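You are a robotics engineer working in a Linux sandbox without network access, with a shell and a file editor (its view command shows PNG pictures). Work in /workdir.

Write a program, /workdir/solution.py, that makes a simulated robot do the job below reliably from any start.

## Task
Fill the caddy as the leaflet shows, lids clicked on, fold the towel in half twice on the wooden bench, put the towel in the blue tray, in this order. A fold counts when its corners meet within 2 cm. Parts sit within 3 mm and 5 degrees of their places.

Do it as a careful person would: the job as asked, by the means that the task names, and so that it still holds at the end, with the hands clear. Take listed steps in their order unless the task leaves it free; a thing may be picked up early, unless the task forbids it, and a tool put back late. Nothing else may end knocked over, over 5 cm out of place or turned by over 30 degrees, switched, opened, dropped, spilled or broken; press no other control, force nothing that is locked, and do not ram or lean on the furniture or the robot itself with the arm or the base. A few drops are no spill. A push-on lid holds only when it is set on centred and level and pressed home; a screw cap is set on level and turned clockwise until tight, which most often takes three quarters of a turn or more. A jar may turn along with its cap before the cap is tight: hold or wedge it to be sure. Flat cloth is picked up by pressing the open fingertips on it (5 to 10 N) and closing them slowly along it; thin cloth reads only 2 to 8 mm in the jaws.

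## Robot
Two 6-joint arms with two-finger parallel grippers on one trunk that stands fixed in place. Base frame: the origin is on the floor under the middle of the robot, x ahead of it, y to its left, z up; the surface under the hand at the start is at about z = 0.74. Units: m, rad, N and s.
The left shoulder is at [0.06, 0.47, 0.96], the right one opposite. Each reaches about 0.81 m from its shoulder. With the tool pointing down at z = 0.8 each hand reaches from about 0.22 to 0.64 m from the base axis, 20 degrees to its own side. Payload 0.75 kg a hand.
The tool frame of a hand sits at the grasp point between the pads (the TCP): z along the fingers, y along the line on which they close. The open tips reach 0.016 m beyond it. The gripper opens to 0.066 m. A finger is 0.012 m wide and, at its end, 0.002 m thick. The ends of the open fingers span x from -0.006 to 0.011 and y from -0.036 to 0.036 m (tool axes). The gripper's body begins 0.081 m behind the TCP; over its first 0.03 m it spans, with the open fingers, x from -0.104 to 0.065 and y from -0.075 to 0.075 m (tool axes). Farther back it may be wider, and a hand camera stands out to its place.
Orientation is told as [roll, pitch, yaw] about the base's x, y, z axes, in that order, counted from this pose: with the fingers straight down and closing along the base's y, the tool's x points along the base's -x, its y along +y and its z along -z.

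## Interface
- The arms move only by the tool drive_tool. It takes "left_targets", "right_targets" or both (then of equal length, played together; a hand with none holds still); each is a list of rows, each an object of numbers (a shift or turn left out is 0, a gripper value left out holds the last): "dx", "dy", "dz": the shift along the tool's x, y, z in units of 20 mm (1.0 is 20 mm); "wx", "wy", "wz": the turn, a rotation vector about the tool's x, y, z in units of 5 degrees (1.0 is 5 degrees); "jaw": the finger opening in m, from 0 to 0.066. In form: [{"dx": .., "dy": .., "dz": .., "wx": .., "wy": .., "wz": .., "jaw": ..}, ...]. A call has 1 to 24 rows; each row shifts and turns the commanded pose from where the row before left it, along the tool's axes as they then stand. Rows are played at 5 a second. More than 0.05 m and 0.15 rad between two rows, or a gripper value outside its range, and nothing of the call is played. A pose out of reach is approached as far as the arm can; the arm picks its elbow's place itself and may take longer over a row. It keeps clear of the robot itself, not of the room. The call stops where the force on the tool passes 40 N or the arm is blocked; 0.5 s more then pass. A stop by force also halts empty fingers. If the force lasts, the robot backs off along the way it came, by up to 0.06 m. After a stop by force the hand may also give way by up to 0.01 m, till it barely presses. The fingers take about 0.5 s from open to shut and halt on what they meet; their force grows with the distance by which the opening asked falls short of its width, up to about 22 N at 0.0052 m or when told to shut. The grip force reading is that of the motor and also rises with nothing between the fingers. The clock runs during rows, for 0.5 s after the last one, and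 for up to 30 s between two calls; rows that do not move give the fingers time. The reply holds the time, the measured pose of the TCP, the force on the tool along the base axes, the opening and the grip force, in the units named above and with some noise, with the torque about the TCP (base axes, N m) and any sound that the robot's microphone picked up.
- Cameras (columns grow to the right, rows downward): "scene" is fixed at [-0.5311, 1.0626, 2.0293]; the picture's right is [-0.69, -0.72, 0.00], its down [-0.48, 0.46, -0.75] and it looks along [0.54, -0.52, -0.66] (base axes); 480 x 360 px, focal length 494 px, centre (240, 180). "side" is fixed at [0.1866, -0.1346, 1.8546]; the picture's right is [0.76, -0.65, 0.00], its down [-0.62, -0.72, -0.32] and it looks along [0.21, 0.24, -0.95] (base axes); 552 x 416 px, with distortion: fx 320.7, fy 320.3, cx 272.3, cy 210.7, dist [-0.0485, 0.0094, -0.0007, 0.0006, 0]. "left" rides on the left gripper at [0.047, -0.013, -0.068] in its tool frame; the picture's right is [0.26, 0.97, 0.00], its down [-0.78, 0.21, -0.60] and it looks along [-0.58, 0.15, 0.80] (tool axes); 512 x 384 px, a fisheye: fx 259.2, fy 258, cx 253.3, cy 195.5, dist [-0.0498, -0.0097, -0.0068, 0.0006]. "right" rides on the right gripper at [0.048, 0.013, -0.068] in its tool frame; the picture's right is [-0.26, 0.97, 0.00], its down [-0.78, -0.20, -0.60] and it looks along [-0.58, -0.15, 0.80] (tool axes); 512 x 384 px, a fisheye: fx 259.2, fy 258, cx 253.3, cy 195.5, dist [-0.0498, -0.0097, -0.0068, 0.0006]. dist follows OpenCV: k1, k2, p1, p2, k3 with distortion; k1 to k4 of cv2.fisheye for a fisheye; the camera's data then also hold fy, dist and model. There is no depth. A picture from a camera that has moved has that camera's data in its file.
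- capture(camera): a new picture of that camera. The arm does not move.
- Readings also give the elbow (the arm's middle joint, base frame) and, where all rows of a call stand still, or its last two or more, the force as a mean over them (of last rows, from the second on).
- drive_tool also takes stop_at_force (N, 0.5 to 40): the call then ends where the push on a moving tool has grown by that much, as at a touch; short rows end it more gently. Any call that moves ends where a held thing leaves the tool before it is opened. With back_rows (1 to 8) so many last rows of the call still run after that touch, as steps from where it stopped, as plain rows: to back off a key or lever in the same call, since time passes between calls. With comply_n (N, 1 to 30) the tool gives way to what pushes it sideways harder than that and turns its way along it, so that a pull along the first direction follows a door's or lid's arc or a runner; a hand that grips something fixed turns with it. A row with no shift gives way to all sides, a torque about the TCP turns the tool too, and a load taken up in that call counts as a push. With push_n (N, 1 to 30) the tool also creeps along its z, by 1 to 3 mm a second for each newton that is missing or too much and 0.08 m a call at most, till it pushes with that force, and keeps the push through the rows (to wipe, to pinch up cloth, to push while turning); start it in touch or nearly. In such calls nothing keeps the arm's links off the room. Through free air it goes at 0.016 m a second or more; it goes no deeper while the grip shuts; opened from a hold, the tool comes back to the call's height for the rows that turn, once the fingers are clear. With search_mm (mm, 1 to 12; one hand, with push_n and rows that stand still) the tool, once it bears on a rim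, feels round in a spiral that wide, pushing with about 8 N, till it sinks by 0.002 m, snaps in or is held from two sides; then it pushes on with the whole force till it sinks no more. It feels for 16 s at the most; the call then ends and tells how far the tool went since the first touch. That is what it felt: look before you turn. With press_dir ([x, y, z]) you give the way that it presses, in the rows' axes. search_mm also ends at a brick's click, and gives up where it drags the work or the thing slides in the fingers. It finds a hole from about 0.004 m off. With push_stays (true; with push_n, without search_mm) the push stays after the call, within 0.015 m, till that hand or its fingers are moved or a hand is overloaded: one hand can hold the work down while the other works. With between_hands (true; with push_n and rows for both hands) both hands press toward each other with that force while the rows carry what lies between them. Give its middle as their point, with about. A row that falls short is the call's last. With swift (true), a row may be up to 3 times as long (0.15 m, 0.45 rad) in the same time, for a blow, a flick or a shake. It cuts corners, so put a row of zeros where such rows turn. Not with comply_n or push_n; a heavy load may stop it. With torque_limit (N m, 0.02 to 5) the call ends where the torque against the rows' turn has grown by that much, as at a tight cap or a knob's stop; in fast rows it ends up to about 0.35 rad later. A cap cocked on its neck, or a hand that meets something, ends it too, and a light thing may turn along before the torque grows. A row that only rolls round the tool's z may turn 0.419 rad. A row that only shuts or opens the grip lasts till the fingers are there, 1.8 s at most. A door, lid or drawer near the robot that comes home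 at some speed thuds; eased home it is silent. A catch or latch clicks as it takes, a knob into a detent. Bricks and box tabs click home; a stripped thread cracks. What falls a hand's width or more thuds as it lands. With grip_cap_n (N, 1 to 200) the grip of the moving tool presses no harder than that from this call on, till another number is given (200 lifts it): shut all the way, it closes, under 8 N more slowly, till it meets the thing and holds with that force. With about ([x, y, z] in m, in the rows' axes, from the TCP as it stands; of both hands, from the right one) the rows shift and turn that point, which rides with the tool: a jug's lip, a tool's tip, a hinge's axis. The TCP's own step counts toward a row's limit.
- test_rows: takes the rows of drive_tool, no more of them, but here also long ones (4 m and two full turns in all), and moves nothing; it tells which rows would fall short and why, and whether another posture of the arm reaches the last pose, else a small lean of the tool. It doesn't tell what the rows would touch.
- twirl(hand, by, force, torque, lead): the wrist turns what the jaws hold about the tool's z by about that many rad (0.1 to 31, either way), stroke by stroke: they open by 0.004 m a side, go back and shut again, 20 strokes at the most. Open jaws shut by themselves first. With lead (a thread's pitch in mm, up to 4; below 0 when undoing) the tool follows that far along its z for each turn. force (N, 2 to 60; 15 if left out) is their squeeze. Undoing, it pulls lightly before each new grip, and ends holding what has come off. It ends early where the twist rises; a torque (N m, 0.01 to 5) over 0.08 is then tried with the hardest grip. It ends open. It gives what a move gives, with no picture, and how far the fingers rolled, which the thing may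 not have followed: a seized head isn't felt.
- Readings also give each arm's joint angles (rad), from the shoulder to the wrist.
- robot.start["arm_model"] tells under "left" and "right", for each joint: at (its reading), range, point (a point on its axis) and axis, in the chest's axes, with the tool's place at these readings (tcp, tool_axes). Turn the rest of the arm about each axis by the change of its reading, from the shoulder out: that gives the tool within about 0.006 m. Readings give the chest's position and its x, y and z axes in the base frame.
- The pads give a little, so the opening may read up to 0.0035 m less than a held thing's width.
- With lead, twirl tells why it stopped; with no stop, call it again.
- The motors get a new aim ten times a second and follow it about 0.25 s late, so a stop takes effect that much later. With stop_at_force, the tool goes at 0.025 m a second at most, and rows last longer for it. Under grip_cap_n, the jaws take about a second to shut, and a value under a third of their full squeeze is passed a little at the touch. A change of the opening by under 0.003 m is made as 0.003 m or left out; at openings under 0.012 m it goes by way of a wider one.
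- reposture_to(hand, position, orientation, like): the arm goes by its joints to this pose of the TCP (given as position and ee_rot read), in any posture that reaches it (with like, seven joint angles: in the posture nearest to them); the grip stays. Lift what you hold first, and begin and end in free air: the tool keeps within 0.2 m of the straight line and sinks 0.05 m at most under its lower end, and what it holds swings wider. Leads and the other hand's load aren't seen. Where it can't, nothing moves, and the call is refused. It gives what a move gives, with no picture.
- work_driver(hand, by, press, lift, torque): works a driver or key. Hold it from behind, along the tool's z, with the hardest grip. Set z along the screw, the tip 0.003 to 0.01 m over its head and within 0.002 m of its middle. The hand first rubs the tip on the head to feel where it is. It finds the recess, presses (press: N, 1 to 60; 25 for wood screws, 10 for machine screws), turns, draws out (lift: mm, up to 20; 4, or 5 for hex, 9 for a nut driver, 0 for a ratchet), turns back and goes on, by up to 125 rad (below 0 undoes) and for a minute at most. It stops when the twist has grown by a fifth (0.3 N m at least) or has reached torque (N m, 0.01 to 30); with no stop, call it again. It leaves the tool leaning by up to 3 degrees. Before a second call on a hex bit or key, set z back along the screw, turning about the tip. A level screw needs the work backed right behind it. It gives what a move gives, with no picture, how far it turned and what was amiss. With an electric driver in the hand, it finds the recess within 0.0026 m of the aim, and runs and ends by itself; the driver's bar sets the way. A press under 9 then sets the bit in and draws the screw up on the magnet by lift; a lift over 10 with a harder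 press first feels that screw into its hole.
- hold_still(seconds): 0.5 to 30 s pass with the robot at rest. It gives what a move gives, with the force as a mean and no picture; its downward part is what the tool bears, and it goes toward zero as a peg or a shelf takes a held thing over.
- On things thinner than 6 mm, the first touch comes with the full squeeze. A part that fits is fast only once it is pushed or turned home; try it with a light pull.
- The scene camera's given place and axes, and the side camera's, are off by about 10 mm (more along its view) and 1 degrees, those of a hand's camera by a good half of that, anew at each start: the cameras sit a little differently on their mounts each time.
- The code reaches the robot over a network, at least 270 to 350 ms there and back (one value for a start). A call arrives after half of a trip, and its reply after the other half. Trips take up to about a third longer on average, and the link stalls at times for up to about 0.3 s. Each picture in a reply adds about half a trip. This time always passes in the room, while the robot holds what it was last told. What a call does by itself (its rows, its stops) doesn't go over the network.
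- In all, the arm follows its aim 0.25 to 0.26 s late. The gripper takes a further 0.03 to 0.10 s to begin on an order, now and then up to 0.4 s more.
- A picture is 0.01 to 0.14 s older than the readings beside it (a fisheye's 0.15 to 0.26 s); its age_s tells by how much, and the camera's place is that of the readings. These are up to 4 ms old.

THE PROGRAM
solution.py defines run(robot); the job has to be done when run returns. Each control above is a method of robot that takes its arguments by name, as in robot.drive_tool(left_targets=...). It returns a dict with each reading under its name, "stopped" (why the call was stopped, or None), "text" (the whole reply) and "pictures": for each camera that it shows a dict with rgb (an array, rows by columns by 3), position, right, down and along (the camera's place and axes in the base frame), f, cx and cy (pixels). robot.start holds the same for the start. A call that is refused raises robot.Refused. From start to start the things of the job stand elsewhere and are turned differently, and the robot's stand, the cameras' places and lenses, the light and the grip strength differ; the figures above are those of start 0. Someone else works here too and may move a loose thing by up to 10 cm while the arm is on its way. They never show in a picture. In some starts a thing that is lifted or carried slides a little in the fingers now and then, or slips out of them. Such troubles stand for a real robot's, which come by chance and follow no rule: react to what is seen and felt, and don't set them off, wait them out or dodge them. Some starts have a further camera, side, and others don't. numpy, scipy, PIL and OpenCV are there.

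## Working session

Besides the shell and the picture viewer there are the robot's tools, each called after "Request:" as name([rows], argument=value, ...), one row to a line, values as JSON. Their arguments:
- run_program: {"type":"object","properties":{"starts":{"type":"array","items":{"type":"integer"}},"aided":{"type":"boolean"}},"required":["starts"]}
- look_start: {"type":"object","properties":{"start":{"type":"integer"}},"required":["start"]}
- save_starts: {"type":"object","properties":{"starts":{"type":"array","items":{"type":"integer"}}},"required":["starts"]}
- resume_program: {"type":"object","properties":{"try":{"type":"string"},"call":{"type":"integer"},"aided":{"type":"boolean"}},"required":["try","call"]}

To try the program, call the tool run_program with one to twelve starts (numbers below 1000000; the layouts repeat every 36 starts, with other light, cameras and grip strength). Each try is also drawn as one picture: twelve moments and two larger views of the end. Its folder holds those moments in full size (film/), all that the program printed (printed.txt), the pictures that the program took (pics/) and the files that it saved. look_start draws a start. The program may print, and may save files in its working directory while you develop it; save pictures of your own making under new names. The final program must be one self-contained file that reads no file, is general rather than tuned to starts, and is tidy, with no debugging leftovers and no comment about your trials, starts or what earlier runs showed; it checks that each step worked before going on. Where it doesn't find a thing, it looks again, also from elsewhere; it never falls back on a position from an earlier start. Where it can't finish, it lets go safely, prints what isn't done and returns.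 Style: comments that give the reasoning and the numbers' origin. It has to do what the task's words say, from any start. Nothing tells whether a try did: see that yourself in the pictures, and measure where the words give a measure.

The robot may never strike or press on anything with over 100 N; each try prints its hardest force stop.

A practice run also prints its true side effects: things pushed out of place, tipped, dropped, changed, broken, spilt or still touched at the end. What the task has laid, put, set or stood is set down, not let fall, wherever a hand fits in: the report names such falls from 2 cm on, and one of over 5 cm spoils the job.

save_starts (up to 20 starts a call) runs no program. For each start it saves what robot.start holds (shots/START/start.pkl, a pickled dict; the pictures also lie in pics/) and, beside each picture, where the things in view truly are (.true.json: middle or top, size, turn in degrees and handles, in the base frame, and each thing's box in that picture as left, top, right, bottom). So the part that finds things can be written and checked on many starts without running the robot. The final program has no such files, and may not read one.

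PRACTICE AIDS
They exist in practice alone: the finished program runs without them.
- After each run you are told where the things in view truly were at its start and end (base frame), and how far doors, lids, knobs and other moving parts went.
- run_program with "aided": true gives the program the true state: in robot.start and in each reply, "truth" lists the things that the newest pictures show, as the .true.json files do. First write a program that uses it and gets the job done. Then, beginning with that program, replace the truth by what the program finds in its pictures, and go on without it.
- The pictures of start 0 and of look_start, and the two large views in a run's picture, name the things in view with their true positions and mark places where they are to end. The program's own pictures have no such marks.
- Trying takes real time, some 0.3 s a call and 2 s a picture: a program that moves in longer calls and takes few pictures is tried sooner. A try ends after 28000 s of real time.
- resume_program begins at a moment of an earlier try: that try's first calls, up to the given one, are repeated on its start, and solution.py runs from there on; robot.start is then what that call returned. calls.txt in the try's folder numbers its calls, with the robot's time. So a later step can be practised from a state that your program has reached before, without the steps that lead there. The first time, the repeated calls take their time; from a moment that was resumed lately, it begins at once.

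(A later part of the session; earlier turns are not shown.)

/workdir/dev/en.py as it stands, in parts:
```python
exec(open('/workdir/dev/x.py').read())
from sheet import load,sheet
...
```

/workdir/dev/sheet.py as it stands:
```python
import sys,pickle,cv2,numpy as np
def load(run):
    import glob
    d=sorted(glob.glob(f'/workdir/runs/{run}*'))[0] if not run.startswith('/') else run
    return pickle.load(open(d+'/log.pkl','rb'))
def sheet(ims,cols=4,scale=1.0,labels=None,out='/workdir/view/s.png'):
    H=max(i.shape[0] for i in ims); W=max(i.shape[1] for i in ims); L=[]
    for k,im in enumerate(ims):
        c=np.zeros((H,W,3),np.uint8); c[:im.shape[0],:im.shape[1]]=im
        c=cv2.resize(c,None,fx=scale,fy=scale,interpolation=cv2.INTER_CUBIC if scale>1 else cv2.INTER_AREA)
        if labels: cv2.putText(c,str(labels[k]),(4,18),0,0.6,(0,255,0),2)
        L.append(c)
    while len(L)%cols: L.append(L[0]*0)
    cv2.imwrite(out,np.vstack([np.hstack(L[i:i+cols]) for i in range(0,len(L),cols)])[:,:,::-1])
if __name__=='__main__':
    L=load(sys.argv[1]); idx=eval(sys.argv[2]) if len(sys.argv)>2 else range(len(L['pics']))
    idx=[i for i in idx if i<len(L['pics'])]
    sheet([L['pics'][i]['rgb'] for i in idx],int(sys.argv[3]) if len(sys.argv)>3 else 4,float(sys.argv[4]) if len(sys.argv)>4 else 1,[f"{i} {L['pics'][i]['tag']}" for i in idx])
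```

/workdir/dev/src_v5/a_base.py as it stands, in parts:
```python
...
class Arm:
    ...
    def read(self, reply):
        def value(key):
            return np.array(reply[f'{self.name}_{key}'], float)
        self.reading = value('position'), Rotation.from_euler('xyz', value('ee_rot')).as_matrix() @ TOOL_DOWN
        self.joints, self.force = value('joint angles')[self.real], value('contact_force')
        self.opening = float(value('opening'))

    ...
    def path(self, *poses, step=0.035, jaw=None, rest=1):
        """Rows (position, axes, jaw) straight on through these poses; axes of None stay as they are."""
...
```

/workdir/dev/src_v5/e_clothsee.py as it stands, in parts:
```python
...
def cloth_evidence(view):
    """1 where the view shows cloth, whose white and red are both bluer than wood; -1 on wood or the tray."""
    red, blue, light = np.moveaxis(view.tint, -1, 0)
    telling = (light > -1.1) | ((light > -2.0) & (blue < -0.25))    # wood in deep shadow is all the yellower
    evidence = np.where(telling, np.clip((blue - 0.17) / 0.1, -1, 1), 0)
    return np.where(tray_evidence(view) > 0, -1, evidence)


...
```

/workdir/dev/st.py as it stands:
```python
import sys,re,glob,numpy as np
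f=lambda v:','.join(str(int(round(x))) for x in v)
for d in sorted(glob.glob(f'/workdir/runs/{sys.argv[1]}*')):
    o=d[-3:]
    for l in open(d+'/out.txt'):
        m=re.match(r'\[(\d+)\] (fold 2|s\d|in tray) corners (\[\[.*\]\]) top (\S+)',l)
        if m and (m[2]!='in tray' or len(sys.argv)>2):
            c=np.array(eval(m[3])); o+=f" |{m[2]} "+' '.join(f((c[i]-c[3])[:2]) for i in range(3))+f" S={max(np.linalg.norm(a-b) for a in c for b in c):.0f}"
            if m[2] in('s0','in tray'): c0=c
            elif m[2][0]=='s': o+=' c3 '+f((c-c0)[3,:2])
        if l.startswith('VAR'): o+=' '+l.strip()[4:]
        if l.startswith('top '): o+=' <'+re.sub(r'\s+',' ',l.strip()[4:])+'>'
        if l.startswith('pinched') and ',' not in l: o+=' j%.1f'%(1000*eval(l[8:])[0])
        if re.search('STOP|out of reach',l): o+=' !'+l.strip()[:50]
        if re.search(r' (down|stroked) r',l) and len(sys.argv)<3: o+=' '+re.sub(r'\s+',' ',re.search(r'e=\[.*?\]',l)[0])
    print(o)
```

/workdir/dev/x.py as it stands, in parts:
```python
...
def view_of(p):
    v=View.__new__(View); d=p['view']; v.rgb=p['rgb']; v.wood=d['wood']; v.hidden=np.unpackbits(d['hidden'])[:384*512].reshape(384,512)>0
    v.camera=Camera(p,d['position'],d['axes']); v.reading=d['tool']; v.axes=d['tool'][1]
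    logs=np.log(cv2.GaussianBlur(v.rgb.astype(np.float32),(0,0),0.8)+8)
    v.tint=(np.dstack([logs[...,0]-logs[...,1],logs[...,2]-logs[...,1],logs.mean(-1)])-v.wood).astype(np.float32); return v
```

Request:
run_program(starts=[211,212,213,214,215,216,217,218,219,220,221,222], aided=true)

```text
start 211: the program ran to its end; ended at 204 s after 116 calls; force stops 0; side effects: none; picture: runs/074_start211/film.png
truly, at the start (base frame, m): topping caddy middle [0.263, 0.376, 0.755], turned -95.0 degrees; syrup bottle middle [0.584, 0.522, 0.799], turned 75.0 degrees; oil bottle middle [0.377, 0.464, 0.799], turned 179.0 degrees; sugar shaker middle [0.473, 0.466, 0.772], turned 30.0 degrees; cocoa shaker middle [0.563, 0.317, 0.772], turned -162.0 degrees; bottle lid middle [0.586, 0.448, 0.757], turned -111.0 degrees; bottle lid middle [0.298, 0.492, 0.757], turned -167.0 degrees; shaker lid middle [0.439, 0.352, 0.747], turned 37.0 degrees; shaker lid middle [0.449, 0.566, 0.747], turned -106.0 degrees; towel middle [0.389, 0.047, 0.741], its own corners [[0.224, -0.187, 0.741], [0.542, -0.189, 0.741], [0.547, 0.272, 0.741], [0.23, 0.275, 0.743]], 100% lying open; wooden bench top [0.51, 0.05, 0.74], turned -90.0 degrees; blue tray top [0.365, -0.315, 0.745], turned -90.0 degrees; blue tray middle [0.365, -0.315, 0.755], turned -90.0 degrees; topping set leaflet middle [0.723, 0.117, 0.873], turned -90.0 degrees
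truly, at the end (base frame, m): topping caddy middle [0.263, 0.376, 0.755], turned -95.0 degrees; syrup bottle middle [0.584, 0.522, 0.799], turned 75.0 degrees; oil bottle middle [0.377, 0.464, 0.799], turned 179.0 degrees; sugar shaker middle [0.473, 0.466, 0.772], turned 30.0 degrees; cocoa shaker middle [0.563, 0.317, 0.772], turned -162.0 degrees; bottle lid middle [0.586, 0.448, 0.757], turned -111.0 degrees; bottle lid middle [0.298, 0.492, 0.757], turned -167.0 degrees; shaker lid middle [0.439, 0.352, 0.747], turned 37.0 degrees; shaker lid middle [0.449, 0.566, 0.747], turned -106.0 degrees; towel middle [0.367, -0.316, 0.751], its own corners [[0.444, -0.217, 0.763], [0.428, -0.212, 0.77], [0.427, -0.212, 0.757], [0.425, -0.212, 0.746]], 25% lying open; wooden bench top [0.51, 0.05, 0.74], turned -90.0 degrees; blue tray top [0.365, -0.315, 0.745], turned -90.0 degrees; blue tray middle [0.365, -0.315, 0.755], turned -90.0 degrees; topping set leaflet middle [0.723, 0.117, 0.873], turned -90.0 degrees

start 212: the program ran to its end; ended at 183 s after 99 calls; force stops 0; side effects: none; picture: runs/074_start212/film.png
truly, at the start (base frame, m): topping caddy middle [0.311, 0.373, 0.755], turned -95.0 degrees; syrup bottle middle [0.447, 0.565, 0.799], turned -163.0 degrees; oil bottle middle [0.513, 0.332, 0.799], turned 123.0 degrees; sugar shaker middle [0.476, 0.464, 0.772], turned -64.0 degrees; cocoa shaker middle [0.673, 0.308, 0.772], turned -139.0 degrees; bottle lid middle [0.584, 0.611, 0.757], turned 112.0 degrees; bottle lid middle [0.36, 0.524, 0.757], turned -80.0 degrees; shaker lid middle [0.594, 0.398, 0.747], turned -36.0 degrees; shaker lid middle [0.42, 0.377, 0.747], turned 96.0 degrees; towel middle [0.452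, 0.054, 0.741], its own corners [[0.286, -0.179, 0.741], [0.604, -0.183, 0.741], [0.611, 0.279, 0.741], [0.294, 0.282, 0.743]], 100% lying open; wooden bench top [0.56, 0.05, 0.74], turned -90.0 degrees; blue tray top [0.415, -0.315, 0.745], turned -90.0 degrees; blue tray middle [0.415, -0.315, 0.755], turned -90.0 degrees; topping set leaflet middle [0.784, 0.044, 0.873], turned -93.0 degrees
truly, at the end (base frame, m): topping caddy middle [0.311, 0.373, 0.755], turned -95.0 degrees; syrup bottle middle [0.447, 0.565, 0.799], turned -163.0 degrees; oil bottle middle [0.513, 0.332, 0.799], turned 123.0 degrees; sugar shaker middle [0.476, 0.464, 0.772], turned -64.0 degrees; cocoa shaker middle [0.673, 0.308, 0.772], turned -139.0 degrees; bottle lid middle [0.584, 0.611, 0.757], turned 112.0 degrees; bottle lid middle [0.36, 0.524, 0.757], turned -80.0 degrees; shaker lid middle [0.594, 0.398, 0.747], turned -36.0 degrees; shaker lid middle [0.42, 0.377, 0.747], turned 96.0 degrees; towel middle [0.389, -0.321, 0.752], its own corners [[0.471, -0.218, 0.746], [0.458, -0.23, 0.749], [0.449, -0.212, 0.746], [0.452, -0.218, 0.746]], 25% lying open; wooden bench top [0.56, 0.05, 0.74], turned -90.0 degrees; blue tray top [0.415, -0.315, 0.745], turned -90.0 degrees; blue tray middle [0.415, -0.315, 0.755], turned -90.0 degrees; topping set leaflet middle [0.784, 0.044, 0.873], turned -93.0 degrees

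start 213: the program ran to its end; ended at 186 s after 99 calls; force stops 0; side effects: none; picture: runs/074_start213/film.png
truly, at the start (base frame, m): topping caddy middle [0.328, 0.375, 0.755], turned -96.0 degrees; syrup bottle middle [0.746, 0.447, 0.799], turned 85.0 degrees; oil bottle middle [0.448, 0.44, 0.799], turned -83.0 degrees; sugar shaker middle [0.362, 0.579, 0.772], turned -167.0 degrees; cocoa shaker middle [0.586, 0.346, 0.772], turned 28.0 degrees; bottle lid middle [0.609, 0.414, 0.757], turned -77.0 degrees; bottle lid middle [0.524, 0.576, 0.757], turned 178.0 degrees; shaker lid middle [0.46, 0.333, 0.747], turned -105.0 degrees; shaker lid middle [0.595, 0.483, 0.747], turned -65.0 degrees; towel middle [0.411, 0.057, 0.741], its own corners [[0.239, -0.172, 0.741], [0.556, -0.184, 0.741], [0.576, 0.277, 0.741], [0.259, 0.289, 0.743]], 100% lying open; wooden bench top [0.56, 0.05, 0.74], turned -90.0 degrees; blue tray top [0.415, -0.315, 0.745], turned -90.0 degrees; blue tray middle [0.415, -0.315, 0.755], turned -90.0 degrees
truly, at the end (base frame, m): topping caddy middle [0.328, 0.375, 0.755], turned -96.0 degrees; syrup bottle middle [0.746, 0.447, 0.799], turned 85.0 degrees; oil bottle middle [0.448, 0.44, 0.799], turned -83.0 degrees; sugar shaker middle [0.362, 0.579, 0.772], turned -167.0 degrees; cocoa shaker middle [0.586, 0.346, 0.772], turned 28.0 degrees; bottle lid middle [0.609, 0.414, 0.757], turned -77.0 degrees; bottle lid middle [0.524, 0.576, 0.757], turned 178.0 degrees; shaker lid middle [0.46, 0.333, 0.747], turned -105.0 degrees; shaker lid middle [0.595, 0.483, 0.747], turned -65.0 degrees; towel middle [0.369, -0.316, 0.752], its own corners [[0.438, -0.219, 0.77], [0.418, -0.212, 0.758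], [0.418, -0.223, 0.748], [0.423, -0.212, 0.746]], 25% lying open; wooden bench top [0.56, 0.05, 0.74], turned -90.0 degrees; blue tray top [0.415, -0.315, 0.745], turned -90.0 degrees; blue tray middle [0.415, -0.315, 0.755], turned -90.0 degrees; topping set leaflet middle [0.769, 0.012, 0.873], turned -95.0 degrees

start 214: the program ran to its end; ended at 176 s after 99 calls; force stops 0; side effects: none; picture: runs/074_start214/film.png
truly, at the start (base frame, m): topping caddy middle [0.395, 0.346, 0.755], turned 76.0 degrees; syrup bottle middle [0.476, 0.505, 0.799], turned -70.0 degrees; oil bottle middle [0.538, 0.354, 0.799], turned -31.0 degrees; sugar shaker middle [0.375, 0.506, 0.772], turned -129.0 degrees; cocoa shaker middle [0.64, 0.266, 0.772], turned -133.0 degrees; bottle lid middle [0.552, 0.496, 0.757], turned -105.0 degrees; bottle lid middle [0.656, 0.453, 0.757], turned 50.0 degrees; shaker lid middle [0.558, 0.268, 0.747], turned -76.0 degrees; shaker lid middle [0.731, 0.332, 0.747], turned -95.0 degrees; towel middle [0.502, 0.004, 0.741], its own corners [[0.336, -0.229, 0.741], [0.654, -0.233, 0.741], [0.661, 0.229, 0.741], [0.344, 0.232, 0.743]], 100% lying open; wooden bench top [0.61, 0.0, 0.74], turned -90.0 degrees; blue tray top [0.465, -0.365, 0.745], turned -90.0 degrees; blue tray middle [0.465, -0.365, 0.755], turned -90.0 degrees
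truly, at the end (base frame, m): topping caddy middle [0.395, 0.346, 0.755], turned 76.0 degrees; syrup bottle middle [0.476, 0.505, 0.799], turned -70.0 degrees; oil bottle middle [0.538, 0.354, 0.799], turned -31.0 degrees; sugar shaker middle [0.375, 0.506, 0.772], turned -129.0 degrees; cocoa shaker middle [0.64, 0.266, 0.772], turned -133.0 degrees; bottle lid middle [0.552, 0.496, 0.757], turned -105.0 degrees; bottle lid middle [0.656, 0.453, 0.757], turned 50.0 degrees; shaker lid middle [0.558, 0.268, 0.747], turned -76.0 degrees; shaker lid middle [0.731, 0.332, 0.747], turned -95.0 degrees; towel middle [0.427, -0.366, 0.751], its own corners [[0.503, -0.262, 0.765], [0.472, -0.262, 0.758], [0.475, -0.262, 0.756], [0.481, -0.262, 0.746]], 26% lying open; wooden bench top [0.61, 0.0, 0.74], turned -90.0 degrees; blue tray top [0.465, -0.365, 0.745], turned -90.0 degrees; blue tray middle [0.465, -0.365, 0.755], turned -90.0 degrees; topping set leaflet middle [0.788, 0.02, 0.873], turned -90.0 degrees

start 215: the program ran to its end; ended at 167 s after 83 calls; force stops 0; side effects: none; picture: runs/074_start215/film.png
truly, at the start (base frame, m): topping caddy middle [0.377, 0.371, 0.755], turned -88.0 degrees; syrup bottle middle [0.433, 0.494, 0.799], turned -73.0 degrees; oil bottle middle [0.496, 0.374, 0.799], turned -16.0 degrees; sugar shaker middle [0.62, 0.595, 0.772], turned -16.0 degrees; cocoa shaker middle [0.533, 0.518, 0.772], turned 65.0 degrees; bottle lid middle [0.592, 0.434, 0.757], turned -121.0 degrees; bottle lid middle [0.29, 0.5, 0.757], turned -63.0 degrees; shaker lid middle [0.684, 0.356, 0.747], turned -3.0 degrees; shaker lid middle [0.596, 0.356, 0.747], turned 164.0 degrees; towel middle [0.452, 0.054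, 0.741], its own corners [[0.286, -0.179, 0.741], [0.604, -0.183, 0.741], [0.611, 0.279, 0.741], [0.294, 0.282, 0.743]], 100% lying open; wooden bench top [0.56, 0.05, 0.74], turned -90.0 degrees; blue tray top [0.415, -0.315, 0.745], turned -90.0 degrees; blue tray middle [0.415, -0.315, 0.755], turned -90.0 degrees; topping set leaflet middle [0.75, 0.077, 0.873], turned -88.0 degrees
truly, at the end (base frame, m): topping caddy middle [0.377, 0.371, 0.755], turned -88.0 degrees; syrup bottle middle [0.433, 0.494, 0.799], turned -73.0 degrees; oil bottle middle [0.496, 0.374, 0.799], turned -16.0 degrees; sugar shaker middle [0.62, 0.595, 0.772], turned -16.0 degrees; cocoa shaker middle [0.533, 0.518, 0.772], turned 65.0 degrees; bottle lid middle [0.592, 0.434, 0.757], turned -121.0 degrees; bottle lid middle [0.29, 0.5, 0.757], turned -63.0 degrees; shaker lid middle [0.684, 0.356, 0.747], turned -3.0 degrees; shaker lid middle [0.596, 0.356, 0.747], turned 164.0 degrees; towel middle [0.393, -0.325, 0.753], its own corners [[0.47, -0.226, 0.753], [0.474, -0.232, 0.751], [0.468, -0.216, 0.748], [0.468, -0.218, 0.746]], 25% lying open; wooden bench top [0.56, 0.05, 0.74], turned -90.0 degrees; blue tray top [0.415, -0.315, 0.745], turned -90.0 degrees; blue tray middle [0.415, -0.315, 0.755], turned -90.0 degrees; topping set leaflet middle [0.75, 0.077, 0.873], turned -88.0 degrees

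start 216: the program ran to its end; ended at 173 s after 99 calls; force stops 0; side effects: none; picture: runs/074_start216/film.png
truly, at the start (base frame, m): topping caddy middle [0.378, 0.372, 0.755], turned -93.0 degrees; syrup bottle middle [0.579, 0.334, 0.799], turned -173.0 degrees; oil bottle middle [0.547, 0.628, 0.799], turned -78.0 degrees; sugar shaker middle [0.42, 0.554, 0.772], turned -99.0 degrees; cocoa shaker middle [0.645, 0.557, 0.772], turned 7.0 degrees; bottle lid middle [0.398, 0.484, 0.757], turned -155.0 degrees; bottle lid middle [0.356, 0.554, 0.757], turned 43.0 degrees; shaker lid middle [0.754, 0.345, 0.747], turned -170.0 degrees; shaker lid middle [0.609, 0.406, 0.747], turned -11.0 degrees; towel middle [0.452, 0.054, 0.741], its own corners [[0.286, -0.179, 0.741], [0.604, -0.183, 0.741], [0.611, 0.279, 0.741], [0.294, 0.282, 0.743]], 100% lying open; wooden bench top [0.56, 0.05, 0.74], turned -90.0 degrees; blue tray top [0.415, -0.315, 0.745], turned -90.0 degrees; blue tray middle [0.415, -0.315, 0.755], turned -90.0 degrees
truly, at the end (base frame, m): topping caddy middle [0.378, 0.372, 0.755], turned -93.0 degrees; syrup bottle middle [0.579, 0.334, 0.799], turned -173.0 degrees; oil bottle middle [0.547, 0.628, 0.799], turned -78.0 degrees; sugar shaker middle [0.42, 0.554, 0.772], turned -99.0 degrees; cocoa shaker middle [0.645, 0.557, 0.772], turned 7.0 degrees; bottle lid middle [0.398, 0.484, 0.757], turned -155.0 degrees; bottle lid middle [0.356, 0.554, 0.757], turned 43.0 degrees; shaker lid middle [0.754, 0.345, 0.747], turned -170.0 degrees; shaker lid middle [0.609, 0.406, 0.747], turned -11.0 degrees; towel middle [0.379, -0.309, 0.751], its own corners [[0.459, -0.215, 0.756], [0.437, -0.214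, 0.775], [0.435, -0.212, 0.777], [0.425, -0.212, 0.746]], 25% lying open; wooden bench top [0.56, 0.05, 0.74], turned -90.0 degrees; blue tray top [0.415, -0.315, 0.745], turned -90.0 degrees; blue tray middle [0.415, -0.315, 0.755], turned -90.0 degrees; topping set leaflet middle [0.769, 0.044, 0.873], turned -84.0 degrees

start 217: the program ran to its end; ended at 186 s after 99 calls; force stops 0; side effects: none; picture: runs/074_start217/film.png
truly, at the start (base frame, m): topping caddy middle [0.335, 0.405, 0.755], turned -89.0 degrees; syrup bottle middle [0.757, 0.385, 0.799], turned -43.0 degrees; oil bottle middle [0.587, 0.401, 0.799], turned 126.0 degrees; sugar shaker middle [0.555, 0.505, 0.772], turned 92.0 degrees; cocoa shaker middle [0.484, 0.4, 0.772], turned -149.0 degrees; bottle lid middle [0.525, 0.315, 0.757], turned 18.0 degrees; bottle lid middle [0.649, 0.578, 0.757], turned 133.0 degrees; shaker lid middle [0.278, 0.556, 0.747], turned -27.0 degrees; shaker lid middle [0.446, 0.489, 0.747], turned 150.0 degrees; towel middle [0.452, 0.054, 0.741], its own corners [[0.286, -0.179, 0.741], [0.604, -0.183, 0.741], [0.611, 0.279, 0.741], [0.294, 0.282, 0.743]], 100% lying open; wooden bench top [0.56, 0.05, 0.74], turned -90.0 degrees; blue tray top [0.415, -0.315, 0.745], turned -90.0 degrees; blue tray middle [0.415, -0.315, 0.755], turned -90.0 degrees
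truly, at the end (base frame, m): topping caddy middle [0.335, 0.405, 0.755], turned -89.0 degrees; syrup bottle middle [0.757, 0.385, 0.799], turned -43.0 degrees; oil bottle middle [0.587, 0.401, 0.799], turned 126.0 degrees; sugar shaker middle [0.555, 0.505, 0.772], turned 92.0 degrees; cocoa shaker middle [0.484, 0.4, 0.772], turned -149.0 degrees; bottle lid middle [0.525, 0.315, 0.757], turned 18.0 degrees; bottle lid middle [0.649, 0.578, 0.757], turned 133.0 degrees; shaker lid middle [0.278, 0.556, 0.747], turned -27.0 degrees; shaker lid middle [0.446, 0.489, 0.747], turned 150.0 degrees; towel middle [0.382, -0.318, 0.751], its own corners [[0.451, -0.223, 0.773], [0.444, -0.212, 0.758], [0.439, -0.213, 0.748], [0.439, -0.212, 0.746]], 25% lying open; wooden bench top [0.56, 0.05, 0.74], turned -90.0 degrees; blue tray top [0.415, -0.315, 0.745], turned -90.0 degrees; blue tray middle [0.415, -0.315, 0.755], turned -90.0 degrees; topping set leaflet middle [0.749, 0.013, 0.873], turned -94.0 degrees

start 218: the program ran to its end; ended at 177 s after 99 calls; force stops 0; side effects: none; picture: runs/074_start218/film.png
truly, at the start (base frame, m): topping caddy middle [0.423, 0.366, 0.755], turned -88.0 degrees; syrup bottle middle [0.606, 0.498, 0.799], turned -50.0 degrees; oil bottle middle [0.54, 0.392, 0.799], turned 175.0 degrees; sugar shaker middle [0.693, 0.428, 0.772], turned 12.0 degrees; cocoa shaker middle [0.63, 0.382, 0.772], turned 100.0 degrees; bottle lid middle [0.324, 0.53, 0.757], turned -134.0 degrees; bottle lid middle [0.423, 0.567, 0.757], turned 80.0 degrees; shaker lid middle [0.526, 0.542, 0.747], turned 5.0 degrees; shaker lid middle [0.57, 0.312, 0.747], turned -76.0 degrees; towel middle [0.452, 0.054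, 0.741], its own corners [[0.286, -0.179, 0.741], [0.604, -0.183, 0.741], [0.611, 0.279, 0.741], [0.294, 0.282, 0.743]], 100% lying open; wooden bench top [0.56, 0.05, 0.74], turned -90.0 degrees; blue tray top [0.415, -0.315, 0.745], turned -90.0 degrees; blue tray middle [0.415, -0.315, 0.755], turned -90.0 degrees; topping set leaflet middle [0.761, 0.104, 0.873], turned -96.0 degrees
truly, at the end (base frame, m): topping caddy middle [0.423, 0.366, 0.755], turned -88.0 degrees; syrup bottle middle [0.606, 0.498, 0.799], turned -50.0 degrees; oil bottle middle [0.54, 0.392, 0.799], turned 175.0 degrees; sugar shaker middle [0.693, 0.428, 0.772], turned 12.0 degrees; cocoa shaker middle [0.63, 0.382, 0.772], turned 100.0 degrees; bottle lid middle [0.324, 0.53, 0.757], turned -134.0 degrees; bottle lid middle [0.423, 0.567, 0.757], turned 80.0 degrees; shaker lid middle [0.526, 0.542, 0.747], turned 5.0 degrees; shaker lid middle [0.57, 0.312, 0.747], turned -76.0 degrees; towel middle [0.385, -0.319, 0.751], its own corners [[0.462, -0.214, 0.76], [0.455, -0.212, 0.762], [0.451, -0.212, 0.757], [0.451, -0.215, 0.746]], 25% lying open; wooden bench top [0.56, 0.05, 0.74], turned -90.0 degrees; blue tray top [0.415, -0.315, 0.745], turned -90.0 degrees; blue tray middle [0.415, -0.315, 0.755], turned -90.0 degrees

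start 219: the program ran to its end; ended at 180 s after 99 calls; force stops 0; side effects: none; picture: runs/074_start219/film.png
truly, at the start (base frame, m): topping caddy middle [0.272, 0.323, 0.755], turned -91.0 degrees; syrup bottle middle [0.478, 0.332, 0.799], turned 111.0 degrees; oil bottle middle [0.569, 0.428, 0.799], turned 66.0 degrees; sugar shaker middle [0.389, 0.399, 0.772], turned 84.0 degrees; cocoa shaker middle [0.486, 0.532, 0.772], turned -131.0 degrees; bottle lid middle [0.453, 0.456, 0.757], turned 95.0 degrees; bottle lid middle [0.381, 0.471, 0.757], turned 12.0 degrees; shaker lid middle [0.383, 0.283, 0.747], turned -26.0 degrees; shaker lid middle [0.645, 0.349, 0.747], turned -134.0 degrees; towel middle [0.402, 0.004, 0.741], its own corners [[0.236, -0.229, 0.741], [0.554, -0.233, 0.741], [0.561, 0.229, 0.741], [0.244, 0.232, 0.743]], 100% lying open; wooden bench top [0.51, 0.0, 0.74], turned -90.0 degrees; blue tray top [0.365, -0.365, 0.745], turned -90.0 degrees; blue tray middle [0.365, -0.365, 0.755], turned -90.0 degrees
truly, at the end (base frame, m): topping caddy middle [0.272, 0.323, 0.755], turned -91.0 degrees; syrup bottle middle [0.478, 0.332, 0.799], turned 111.0 degrees; oil bottle middle [0.569, 0.428, 0.799], turned 66.0 degrees; sugar shaker middle [0.389, 0.399, 0.772], turned 84.0 degrees; cocoa shaker middle [0.486, 0.532, 0.772], turned -131.0 degrees; bottle lid middle [0.453, 0.456, 0.757], turned 95.0 degrees; bottle lid middle [0.381, 0.471, 0.757], turned 12.0 degrees; shaker lid middle [0.383, 0.283, 0.747], turned -26.0 degrees; shaker lid middle [0.645, 0.349, 0.747], turned -134.0 degrees; towel middle [0.377, -0.381, 0.753], its own corners [[0.459, -0.283, 0.748], [0.458, -0.309, 0.749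], [0.453, -0.277, 0.747], [0.451, -0.282, 0.746]], 23% lying open; wooden bench top [0.51, 0.0, 0.74], turned -90.0 degrees; blue tray top [0.365, -0.365, 0.745], turned -90.0 degrees; blue tray middle [0.365, -0.365, 0.755], turned -90.0 degrees

start 220: the program ran to its end; ended at 45 s after 28 calls; force stops 0; side effects: none; picture: runs/074_start220/film.png
truly, at the start (base frame, m): topping caddy middle [0.308, 0.408, 0.755], turned -85.0 degrees; syrup bottle middle [0.539, 0.469, 0.799], turned 88.0 degrees; oil bottle middle [0.344, 0.546, 0.799], turned 67.0 degrees; sugar shaker middle [0.419, 0.569, 0.772], turned -48.0 degrees; cocoa shaker middle [0.753, 0.49, 0.772], turned -7.0 degrees; bottle lid middle [0.438, 0.406, 0.757], turned -171.0 degrees; bottle lid middle [0.62, 0.515, 0.757], turned -66.0 degrees; shaker lid middle [0.527, 0.317, 0.747], turned -124.0 degrees; shaker lid middle [0.595, 0.349, 0.747], turned 77.0 degrees; towel middle [0.41, 0.055, 0.741], its own corners [[0.234, -0.171, 0.741], [0.551, -0.188, 0.741], [0.579, 0.272, 0.741], [0.262, 0.29, 0.743]], 100% lying open; wooden bench top [0.56, 0.05, 0.74], turned -90.0 degrees; blue tray top [0.415, -0.315, 0.745], turned -90.0 degrees; blue tray middle [0.415, -0.315, 0.755], turned -90.0 degrees
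truly, at the end (base frame, m): topping caddy middle [0.308, 0.408, 0.755], turned -85.0 degrees; syrup bottle middle [0.539, 0.469, 0.799], turned 88.0 degrees; oil bottle middle [0.344, 0.546, 0.799], turned 67.0 degrees; sugar shaker middle [0.419, 0.569, 0.772], turned -48.0 degrees; cocoa shaker middle [0.753, 0.49, 0.772], turned -7.0 degrees; bottle lid middle [0.438, 0.406, 0.757], turned -171.0 degrees; bottle lid middle [0.62, 0.515, 0.757], turned -66.0 degrees; shaker lid middle [0.527, 0.317, 0.747], turned -124.0 degrees; shaker lid middle [0.595, 0.349, 0.747], turned 77.0 degrees; towel middle [0.41, 0.055, 0.741], its own corners [[0.234, -0.171, 0.741], [0.551, -0.188, 0.741], [0.579, 0.272, 0.741], [0.262, 0.29, 0.743]], 100% lying open; wooden bench top [0.56, 0.05, 0.74], turned -90.0 degrees; blue tray top [0.415, -0.315, 0.745], turned -90.0 degrees; blue tray middle [0.415, -0.315, 0.755], turned -90.0 degrees; topping set leaflet middle [0.786, 0.142, 0.873], turned -95.0 degrees

start 221: the program ran to its end; ended at 176 s after 99 calls; force stops 0; side effects: none; picture: runs/074_start221/film.png
truly, at the start (base frame, m): topping caddy middle [0.326, 0.36, 0.755], turned -92.0 degrees; syrup bottle middle [0.797, 0.372, 0.799], turned -175.0 degrees; oil bottle middle [0.639, 0.44, 0.799], turned 38.0 degrees; sugar shaker middle [0.671, 0.339, 0.772], turned 57.0 degrees; cocoa shaker middle [0.341, 0.502, 0.772], turned 148.0 degrees; bottle lid middle [0.447, 0.574, 0.757], turned -73.0 degrees; bottle lid middle [0.656, 0.53, 0.757], turned 168.0 degrees; shaker lid middle [0.504, 0.312, 0.747], turned 3.0 degrees; shaker lid middle [0.553, 0.389, 0.747], turned 26.0 degrees; towel middle [0.402, 0.053, 0.741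], its own corners [[0.232, -0.177, 0.741], [0.55, -0.186, 0.741], [0.565, 0.275, 0.741], [0.248, 0.284, 0.743]], 100% lying open; wooden bench top [0.56, 0.05, 0.74], turned -90.0 degrees; blue tray top [0.415, -0.315, 0.745], turned -90.0 degrees; blue tray middle [0.415, -0.315, 0.755], turned -90.0 degrees; topping set leaflet middle [0.786, 0.06, 0.873], turned -95.0 degrees
truly, at the end (base frame, m): topping caddy middle [0.326, 0.36, 0.755], turned -92.0 degrees; syrup bottle middle [0.797, 0.372, 0.799], turned -175.0 degrees; oil bottle middle [0.639, 0.44, 0.799], turned 38.0 degrees; sugar shaker middle [0.671, 0.339, 0.772], turned 57.0 degrees; cocoa shaker middle [0.341, 0.502, 0.772], turned 148.0 degrees; bottle lid middle [0.447, 0.574, 0.757], turned -73.0 degrees; bottle lid middle [0.656, 0.53, 0.757], turned 168.0 degrees; shaker lid middle [0.504, 0.312, 0.747], turned 3.0 degrees; shaker lid middle [0.553, 0.389, 0.747], turned 26.0 degrees; towel middle [0.39, -0.324, 0.752], its own corners [[0.467, -0.217, 0.75], [0.454, -0.212, 0.755], [0.451, -0.212, 0.749], [0.451, -0.222, 0.746]], 25% lying open; wooden bench top [0.56, 0.05, 0.74], turned -90.0 degrees; blue tray top [0.415, -0.315, 0.745], turned -90.0 degrees; blue tray middle [0.415, -0.315, 0.755], turned -90.0 degrees

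start 222: the program ran to its end; ended at 180 s after 99 calls; force stops 0; side effects: none; picture: runs/074_start222/film.png
truly, at the start (base frame, m): topping caddy middle [0.337, 0.37, 0.755], turned -92.0 degrees; syrup bottle middle [0.439, 0.573, 0.799], turned 39.0 degrees; oil bottle middle [0.773, 0.398, 0.799], turned -78.0 degrees; sugar shaker middle [0.636, 0.378, 0.772], turned 166.0 degrees; cocoa shaker middle [0.462, 0.465, 0.772], turned -72.0 degrees; bottle lid middle [0.442, 0.341, 0.757], turned 148.0 degrees; bottle lid middle [0.468, 0.402, 0.757], turned -90.0 degrees; shaker lid middle [0.526, 0.35, 0.747], turned -95.0 degrees; shaker lid middle [0.64, 0.475, 0.747], turned -62.0 degrees; towel middle [0.452, 0.054, 0.741], its own corners [[0.286, -0.179, 0.741], [0.604, -0.183, 0.741], [0.611, 0.279, 0.741], [0.294, 0.282, 0.743]], 100% lying open; wooden bench top [0.56, 0.05, 0.74], turned -90.0 degrees; blue tray top [0.415, -0.315, 0.745], turned -90.0 degrees; blue tray middle [0.415, -0.315, 0.755], turned -90.0 degrees
truly, at the end (base frame, m): topping caddy middle [0.337, 0.37, 0.755], turned -92.0 degrees; syrup bottle middle [0.439, 0.573, 0.799], turned 39.0 degrees; oil bottle middle [0.773, 0.398, 0.799], turned -78.0 degrees; sugar shaker middle [0.636, 0.378, 0.772], turned 166.0 degrees; cocoa shaker middle [0.462, 0.465, 0.772], turned -72.0 degrees; bottle lid middle [0.442, 0.341, 0.757], turned 148.0 degrees; bottle lid middle [0.468, 0.402, 0.757], turned -90.0 degrees; shaker lid middle [0.526, 0.35, 0.747], turned -95.0 degrees; shaker lid middle [0.64, 0.475, 0.747], turned -62.0 degrees; towel middle [0.393, -0.316, 0.752], its own corners [[0.467, -0.216, 0.762], [0.442, -0.21, 0.769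], [0.456, -0.21, 0.748], [0.456, -0.21, 0.746]], 25% lying open; wooden bench top [0.56, 0.05, 0.74], turned -90.0 degrees; blue tray top [0.414, -0.313, 0.745], turned -90.0 degrees; blue tray middle [0.414, -0.313, 0.755], turned -90.0 degrees; topping set leaflet middle [0.798, -0.004, 0.873], turned -91.0 degrees
```

```bash
cd /workdir; python dev/st.py 074
```

```text
211 1 2 |fold 2 7,-2 10,0 7,4 S=13 j0.0 j2.7 |s0 21,-16 9,1 7,3 S=28 e=[-0.3 -0.4 0.6] e=[ 1.6 -1.1 0.5] |s1 22,-12 9,2 6,2 S=26 c3 -14,16 e=[-1.7 -1. 0.5] e=[ 3.8 -4.3 0.3] |s2 19,-5 3,0 2,0 S=26 c3 -23,18
212 0 4 |fold 2 -3,11 -1,-11 -1,10 S=22 j9.9 |s0 18,-5 5,-15 -2,9 S=25 e=[-2.2 -1.8 0.9] e=[ 0.5 -3.1 0.3] |s1 19,-4 5,-14 -2,8 S=24 c3 -12,4 e=[-0.9 -1.3 1.1] e=[ 2.5 -2.4 0.3] |s2 19,0 6,-12 -3,6 S=23 c3 -25,6
213 1 4 |fold 2 1,6 -2,7 0,7 S=8 j9.7 |s0 18,-17 -3,3 -2,7 S=31 e=[-1.4 0.2 1.4] e=[ 1. -2.9 0.3] |s1 18,-14 -3,0 0,0 S=27 c3 -16,13 e=[-0.5 -2.2 1.3] e=[ 4.5 -6. 0.2] |s2 15,-7 -5,0 -5,-11 S=30 c3 -24,13
214 0 7 |fold 2 -1,11 -6,10 0,6 S=13 j8.2 |s0 28,-23 -5,11 0,7 S=48 e=[-0.1 0.1 1.6] e=[ 2.3 -4.7 -0.1] |s1 26,-10 -6,0 -2,0 S=34 c3 -23,14 e=[1.2 2.2 2.1] e=[ 4. -3.1 -0.2] |s2 22,0 -9,0 -6,0 S=32 c3 -42,14
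215 1 7 |fold 2 2,4 6,-4 1,7 S=13 j3.4 |s0 2,-8 6,-14 0,2 S=17
216 0 2 |fold 2 1,5 4,2 0,7 S=8 j3.0 |s0 21,-29 4,-7 0,3 S=39 e=[0.2 0.9 0.7] e=[ 3.5 -1.6 0.4] |s1 36,-8 17,-3 12,0 S=37 c3 -32,3 e=[1.9 1.2 1.2] e=[ 6.1 -0.6 0.5] |s2 34,-3 12,-2 10,0 S=36 c3 -47,3
217 1 2 |fold 2 3,0 6,0 1,6 S=11 j3.0 |s0 17,-18 7,-4 1,5 S=29 e=[ 0. -0.7 1.5] e=[ 2.3 -3.3 0.3] |s1 17,-15 5,-1 2,0 S=25 c3 -11,11 e=[-0.6 -1. 1.1] e=[ 2. -5.4 0.6] |s2 12,-11 5,0 0,-1 S=32 c3 -20,11
218 0 4 |fold 2 1,14 4,9 1,7 S=15 j7.8 |s0 11,0 5,4 0,4 S=16 e=[-1.8 0.8 0.6] e=[ 1.9 -1.3 0.5] |s1 10,0 4,3 -1,3 S=17 c3 -5,1 e=[-1.3 -0.6 0.7] e=[ 2.8 -2.3 0.1] |s2 11,1 4,3 0,3 S=18 c3 -12,1
219 1 4 |fold 2 3,6 3,-26 1,6 S=32 j4.0 |s0 7,-1 5,-27 1,5 S=32 e=[-0.3 0.5 1.2] e=[-0.3 2.5 0. ] |s1 8,-1 6,-26 1,5 S=31 c3 -4,-1 e=[-0.6 -0.4 0.8] e=[0.5 1.9 0.4] |s2 8,-1 7,-27 2,5 S=32 c3 -5,0
220 0 7 !STOP the towel is nowhere to be seen
221 1 7 |fold 2 4,9 5,11 3,10 S=12 j3.0 |s0 17,2 4,13 0,11 S=19 e=[-0.8 -1.1 0.1] e=[ 1.7 -2.7 -0.2] |s1 17,3 4,14 1,12 S=18 c3 -11,7 e=[ 0.1 -0.2 0.4] e=[ 2.5 -1.8 -0.4] |s2 16,5 3,10 0,10 S=17 c3 -21,12
222 0 2 |fold 2 -5,7 -3,3 1,6 S=10 j3.2 |s0 14,-26 -4,-5 0,0 S=30 e=[0. 0. 1.4] e=[ 1.9 -3. 0.4] |s1 15,-21 -4,-2 0,0 S=28 c3 -13,16 e=[-1.3 -0.2 1.4] e=[ 3.5 -3.4 0.6] |s2 11,-6 -14,0 0,0 S=27 c3 -19,18
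```

```bash
cd /workdir; cp dev/src_v5/g_towel.py src/g_towel.py; cd dev; cat ../runs/074_start220/out.txt; cat > /tmp/v.py <<'E'
exec(open('/workdir/dev/x.py').read())
from sheet import load,sheet
L=load('074_start220'); ims=[];lab=[]
for p in L['pics'][:6]:
    v=view_of(p); print(p['cam'],v.wood); ims.append(p['rgb']); lab.append(p['cam'])
for p in L['pics'][:6]:
    v=view_of(p); e=cloth_evidence(v); ims.append(np.repeat(((e+1)*127*~v.hidden).astype(np.uint8)[...,None],3,2)); lab.append('')
sheet(ims,6,0.6,lab)
E
python /tmp/v.py
```

```text
VAR 0 7
STOP the towel is nowhere to be seen
[28] trouble corners [[234, -171, 741], [551, -188, 741], [579, 272, 741], [262, 290, 743]] top 0.743 open 1.0 d01 317 d23 317 d03 461 d12 460 
left [ 0.1777 -0.3301  5.0671]
right [-0.     -0.      5.5709]
left [ 0.1728 -0.3222  5.1074]
right [-0.     -0.0002  5.571 ]
left [ 0.1705 -0.313   5.0509]
right [-0.     -0.      5.5709]
```

View /workdir/view/s.png

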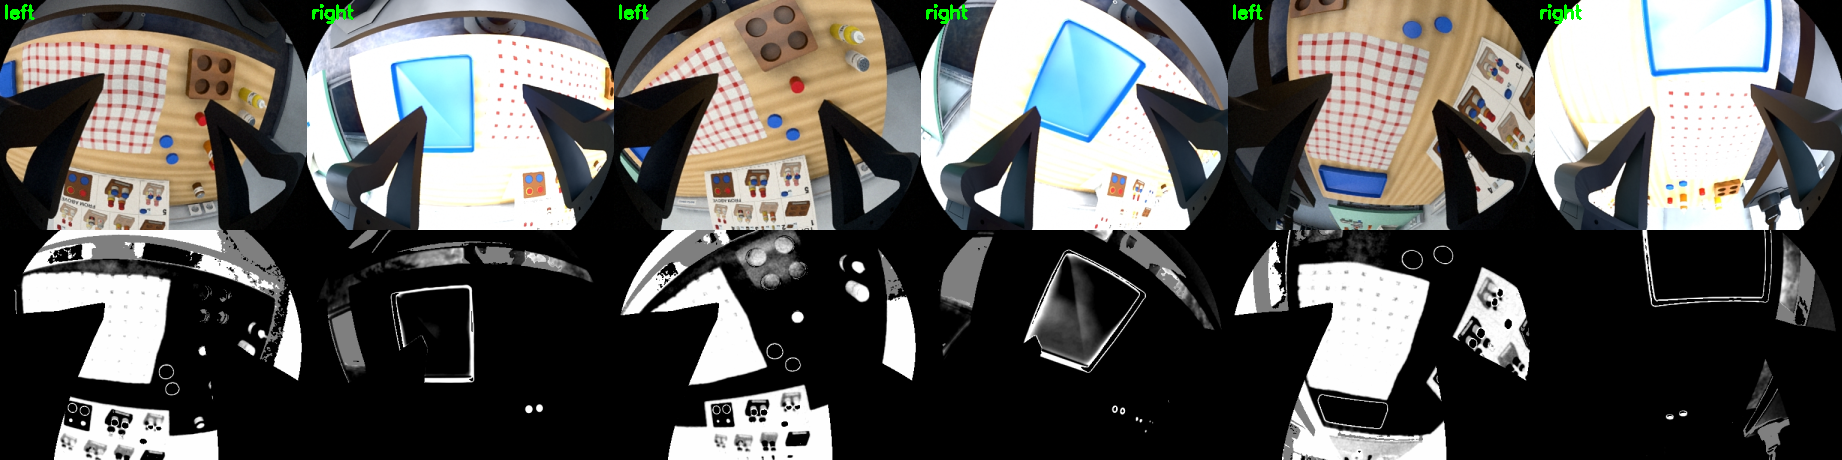

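```bash
cd /workdir/dev; cat > /tmp/v.py <<'E'
exec(open('/workdir/dev/x.py').read())
from sheet import load,sheet
R=[]
for d in sorted(glob.glob('/workdir/runs/*')):
    if int(d.split('/')[-1][:3])<44 or not os.path.exists(d+'/log.pkl'): continue
    L=load(d)
    for cam in('left','right'):
        W=[p['view']['wood'] for p in L['pics'] if p['cam']==cam and 'view' in p and p['tag']=='cal']
        if W and 'pictures' in L['start'] and cam in L['start']['pictures']:
            im=L['start']['pictures'][cam]['rgb']; R.append((np.median(W,0)[2],d[-12:],cam,np.median(W,0),im.mean(),(im.min(-1)>250).mean()))
R.sort(key=lambda r:-r[0]); print(len(R))
for r in R[:14]+R[-4:]: print(r[1],r[2],r[3],'start mean %.0f white %.2f'%r[4:])
L=load('074_start220'); ims=[L['start']['pictures'][c]['rgb'] for c in L['start']['pictures']]; lab=list(L['start']['pictures'])
for p in L['pics'][7:18:2]: ims.append(p['rgb']); lab.append(p['cam'])
print({k:v for k,v in L['pics'][1].items() if k not in('rgb','truth','reading','view')})
sheet(ims,5,0.7,lab)
E
python /tmp/v.py; ls ../shots | wc -l
```

```text
132
074_start220 right [-0.    -0.     5.571] start mean 170 white 0.44
066_start192 right [ 0.1395 -0.2873  5.3667] start mean 121 white 0.00
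066_start192 left [ 0.1377 -0.3579  5.3411] start mean 117 white 0.03
065_start183 right [ 0.1738 -0.3394  5.3373] start mean 137 white 0.08
064_start166 left [ 0.1757 -0.3126  5.3039] start mean 106 white 0.00
074_start222 left [ 0.1717 -0.353   5.2941] start mean 121 white 0.00
066_start191 left [ 0.1708 -0.2604  5.2918] start mean 115 white 0.00
073_start205 right [ 0.2153 -0.3859  5.2797] start mean 123 white 0.00
063_start161 left [ 0.174  -0.3572  5.2425] start mean 81 white 0.00
073_start209 left [ 0.1714 -0.3375  5.2411] start mean 106 white 0.01
064_start172 left [ 0.2043 -0.3     5.2261] start mean 121 white 0.00
064_start166 right [ 0.1636 -0.2869  5.2155] start mean 115 white 0.00
066_start190 right [ 0.1648 -0.2686  5.2125] start mean 96 white 0.00
065_start182 left [ 0.2301 -0.3773  5.2116] start mean 110 white 0.00
073_start200 left [ 0.1734 -0.3134  4.8002] start mean 71 white 0.00
065_start180 left [ 0.1731 -0.3379  4.7715] start mean 65 white 0.00
074_start221 left [ 0.2139 -0.4825  4.7714] start mean 78 white 0.00
073_start203 right [ 0.1529 -0.334   4.7614] start mean 82 white 0.00
{'position': array([ 0.2679, -0.2134,  1.1394]), 'right': array([ 0.0745,  0.9956, -0.0568]), 'down': array([ 0.8961, -0.0418,  0.4419]), 'along': array([ 0.4376, -0.0838, -0.8953]), 'f': 259.2, 'cx': 253.3, 'cy': 195.5, 'fy': 258.0, 'dist': array([-0.0498, -0.0097, -0.0068,  0.0006]), 'model': 'fisheye', 'age_s': 0.229, 'cam': 'right', 'tag': 'cal', 'call': 3}
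36
```

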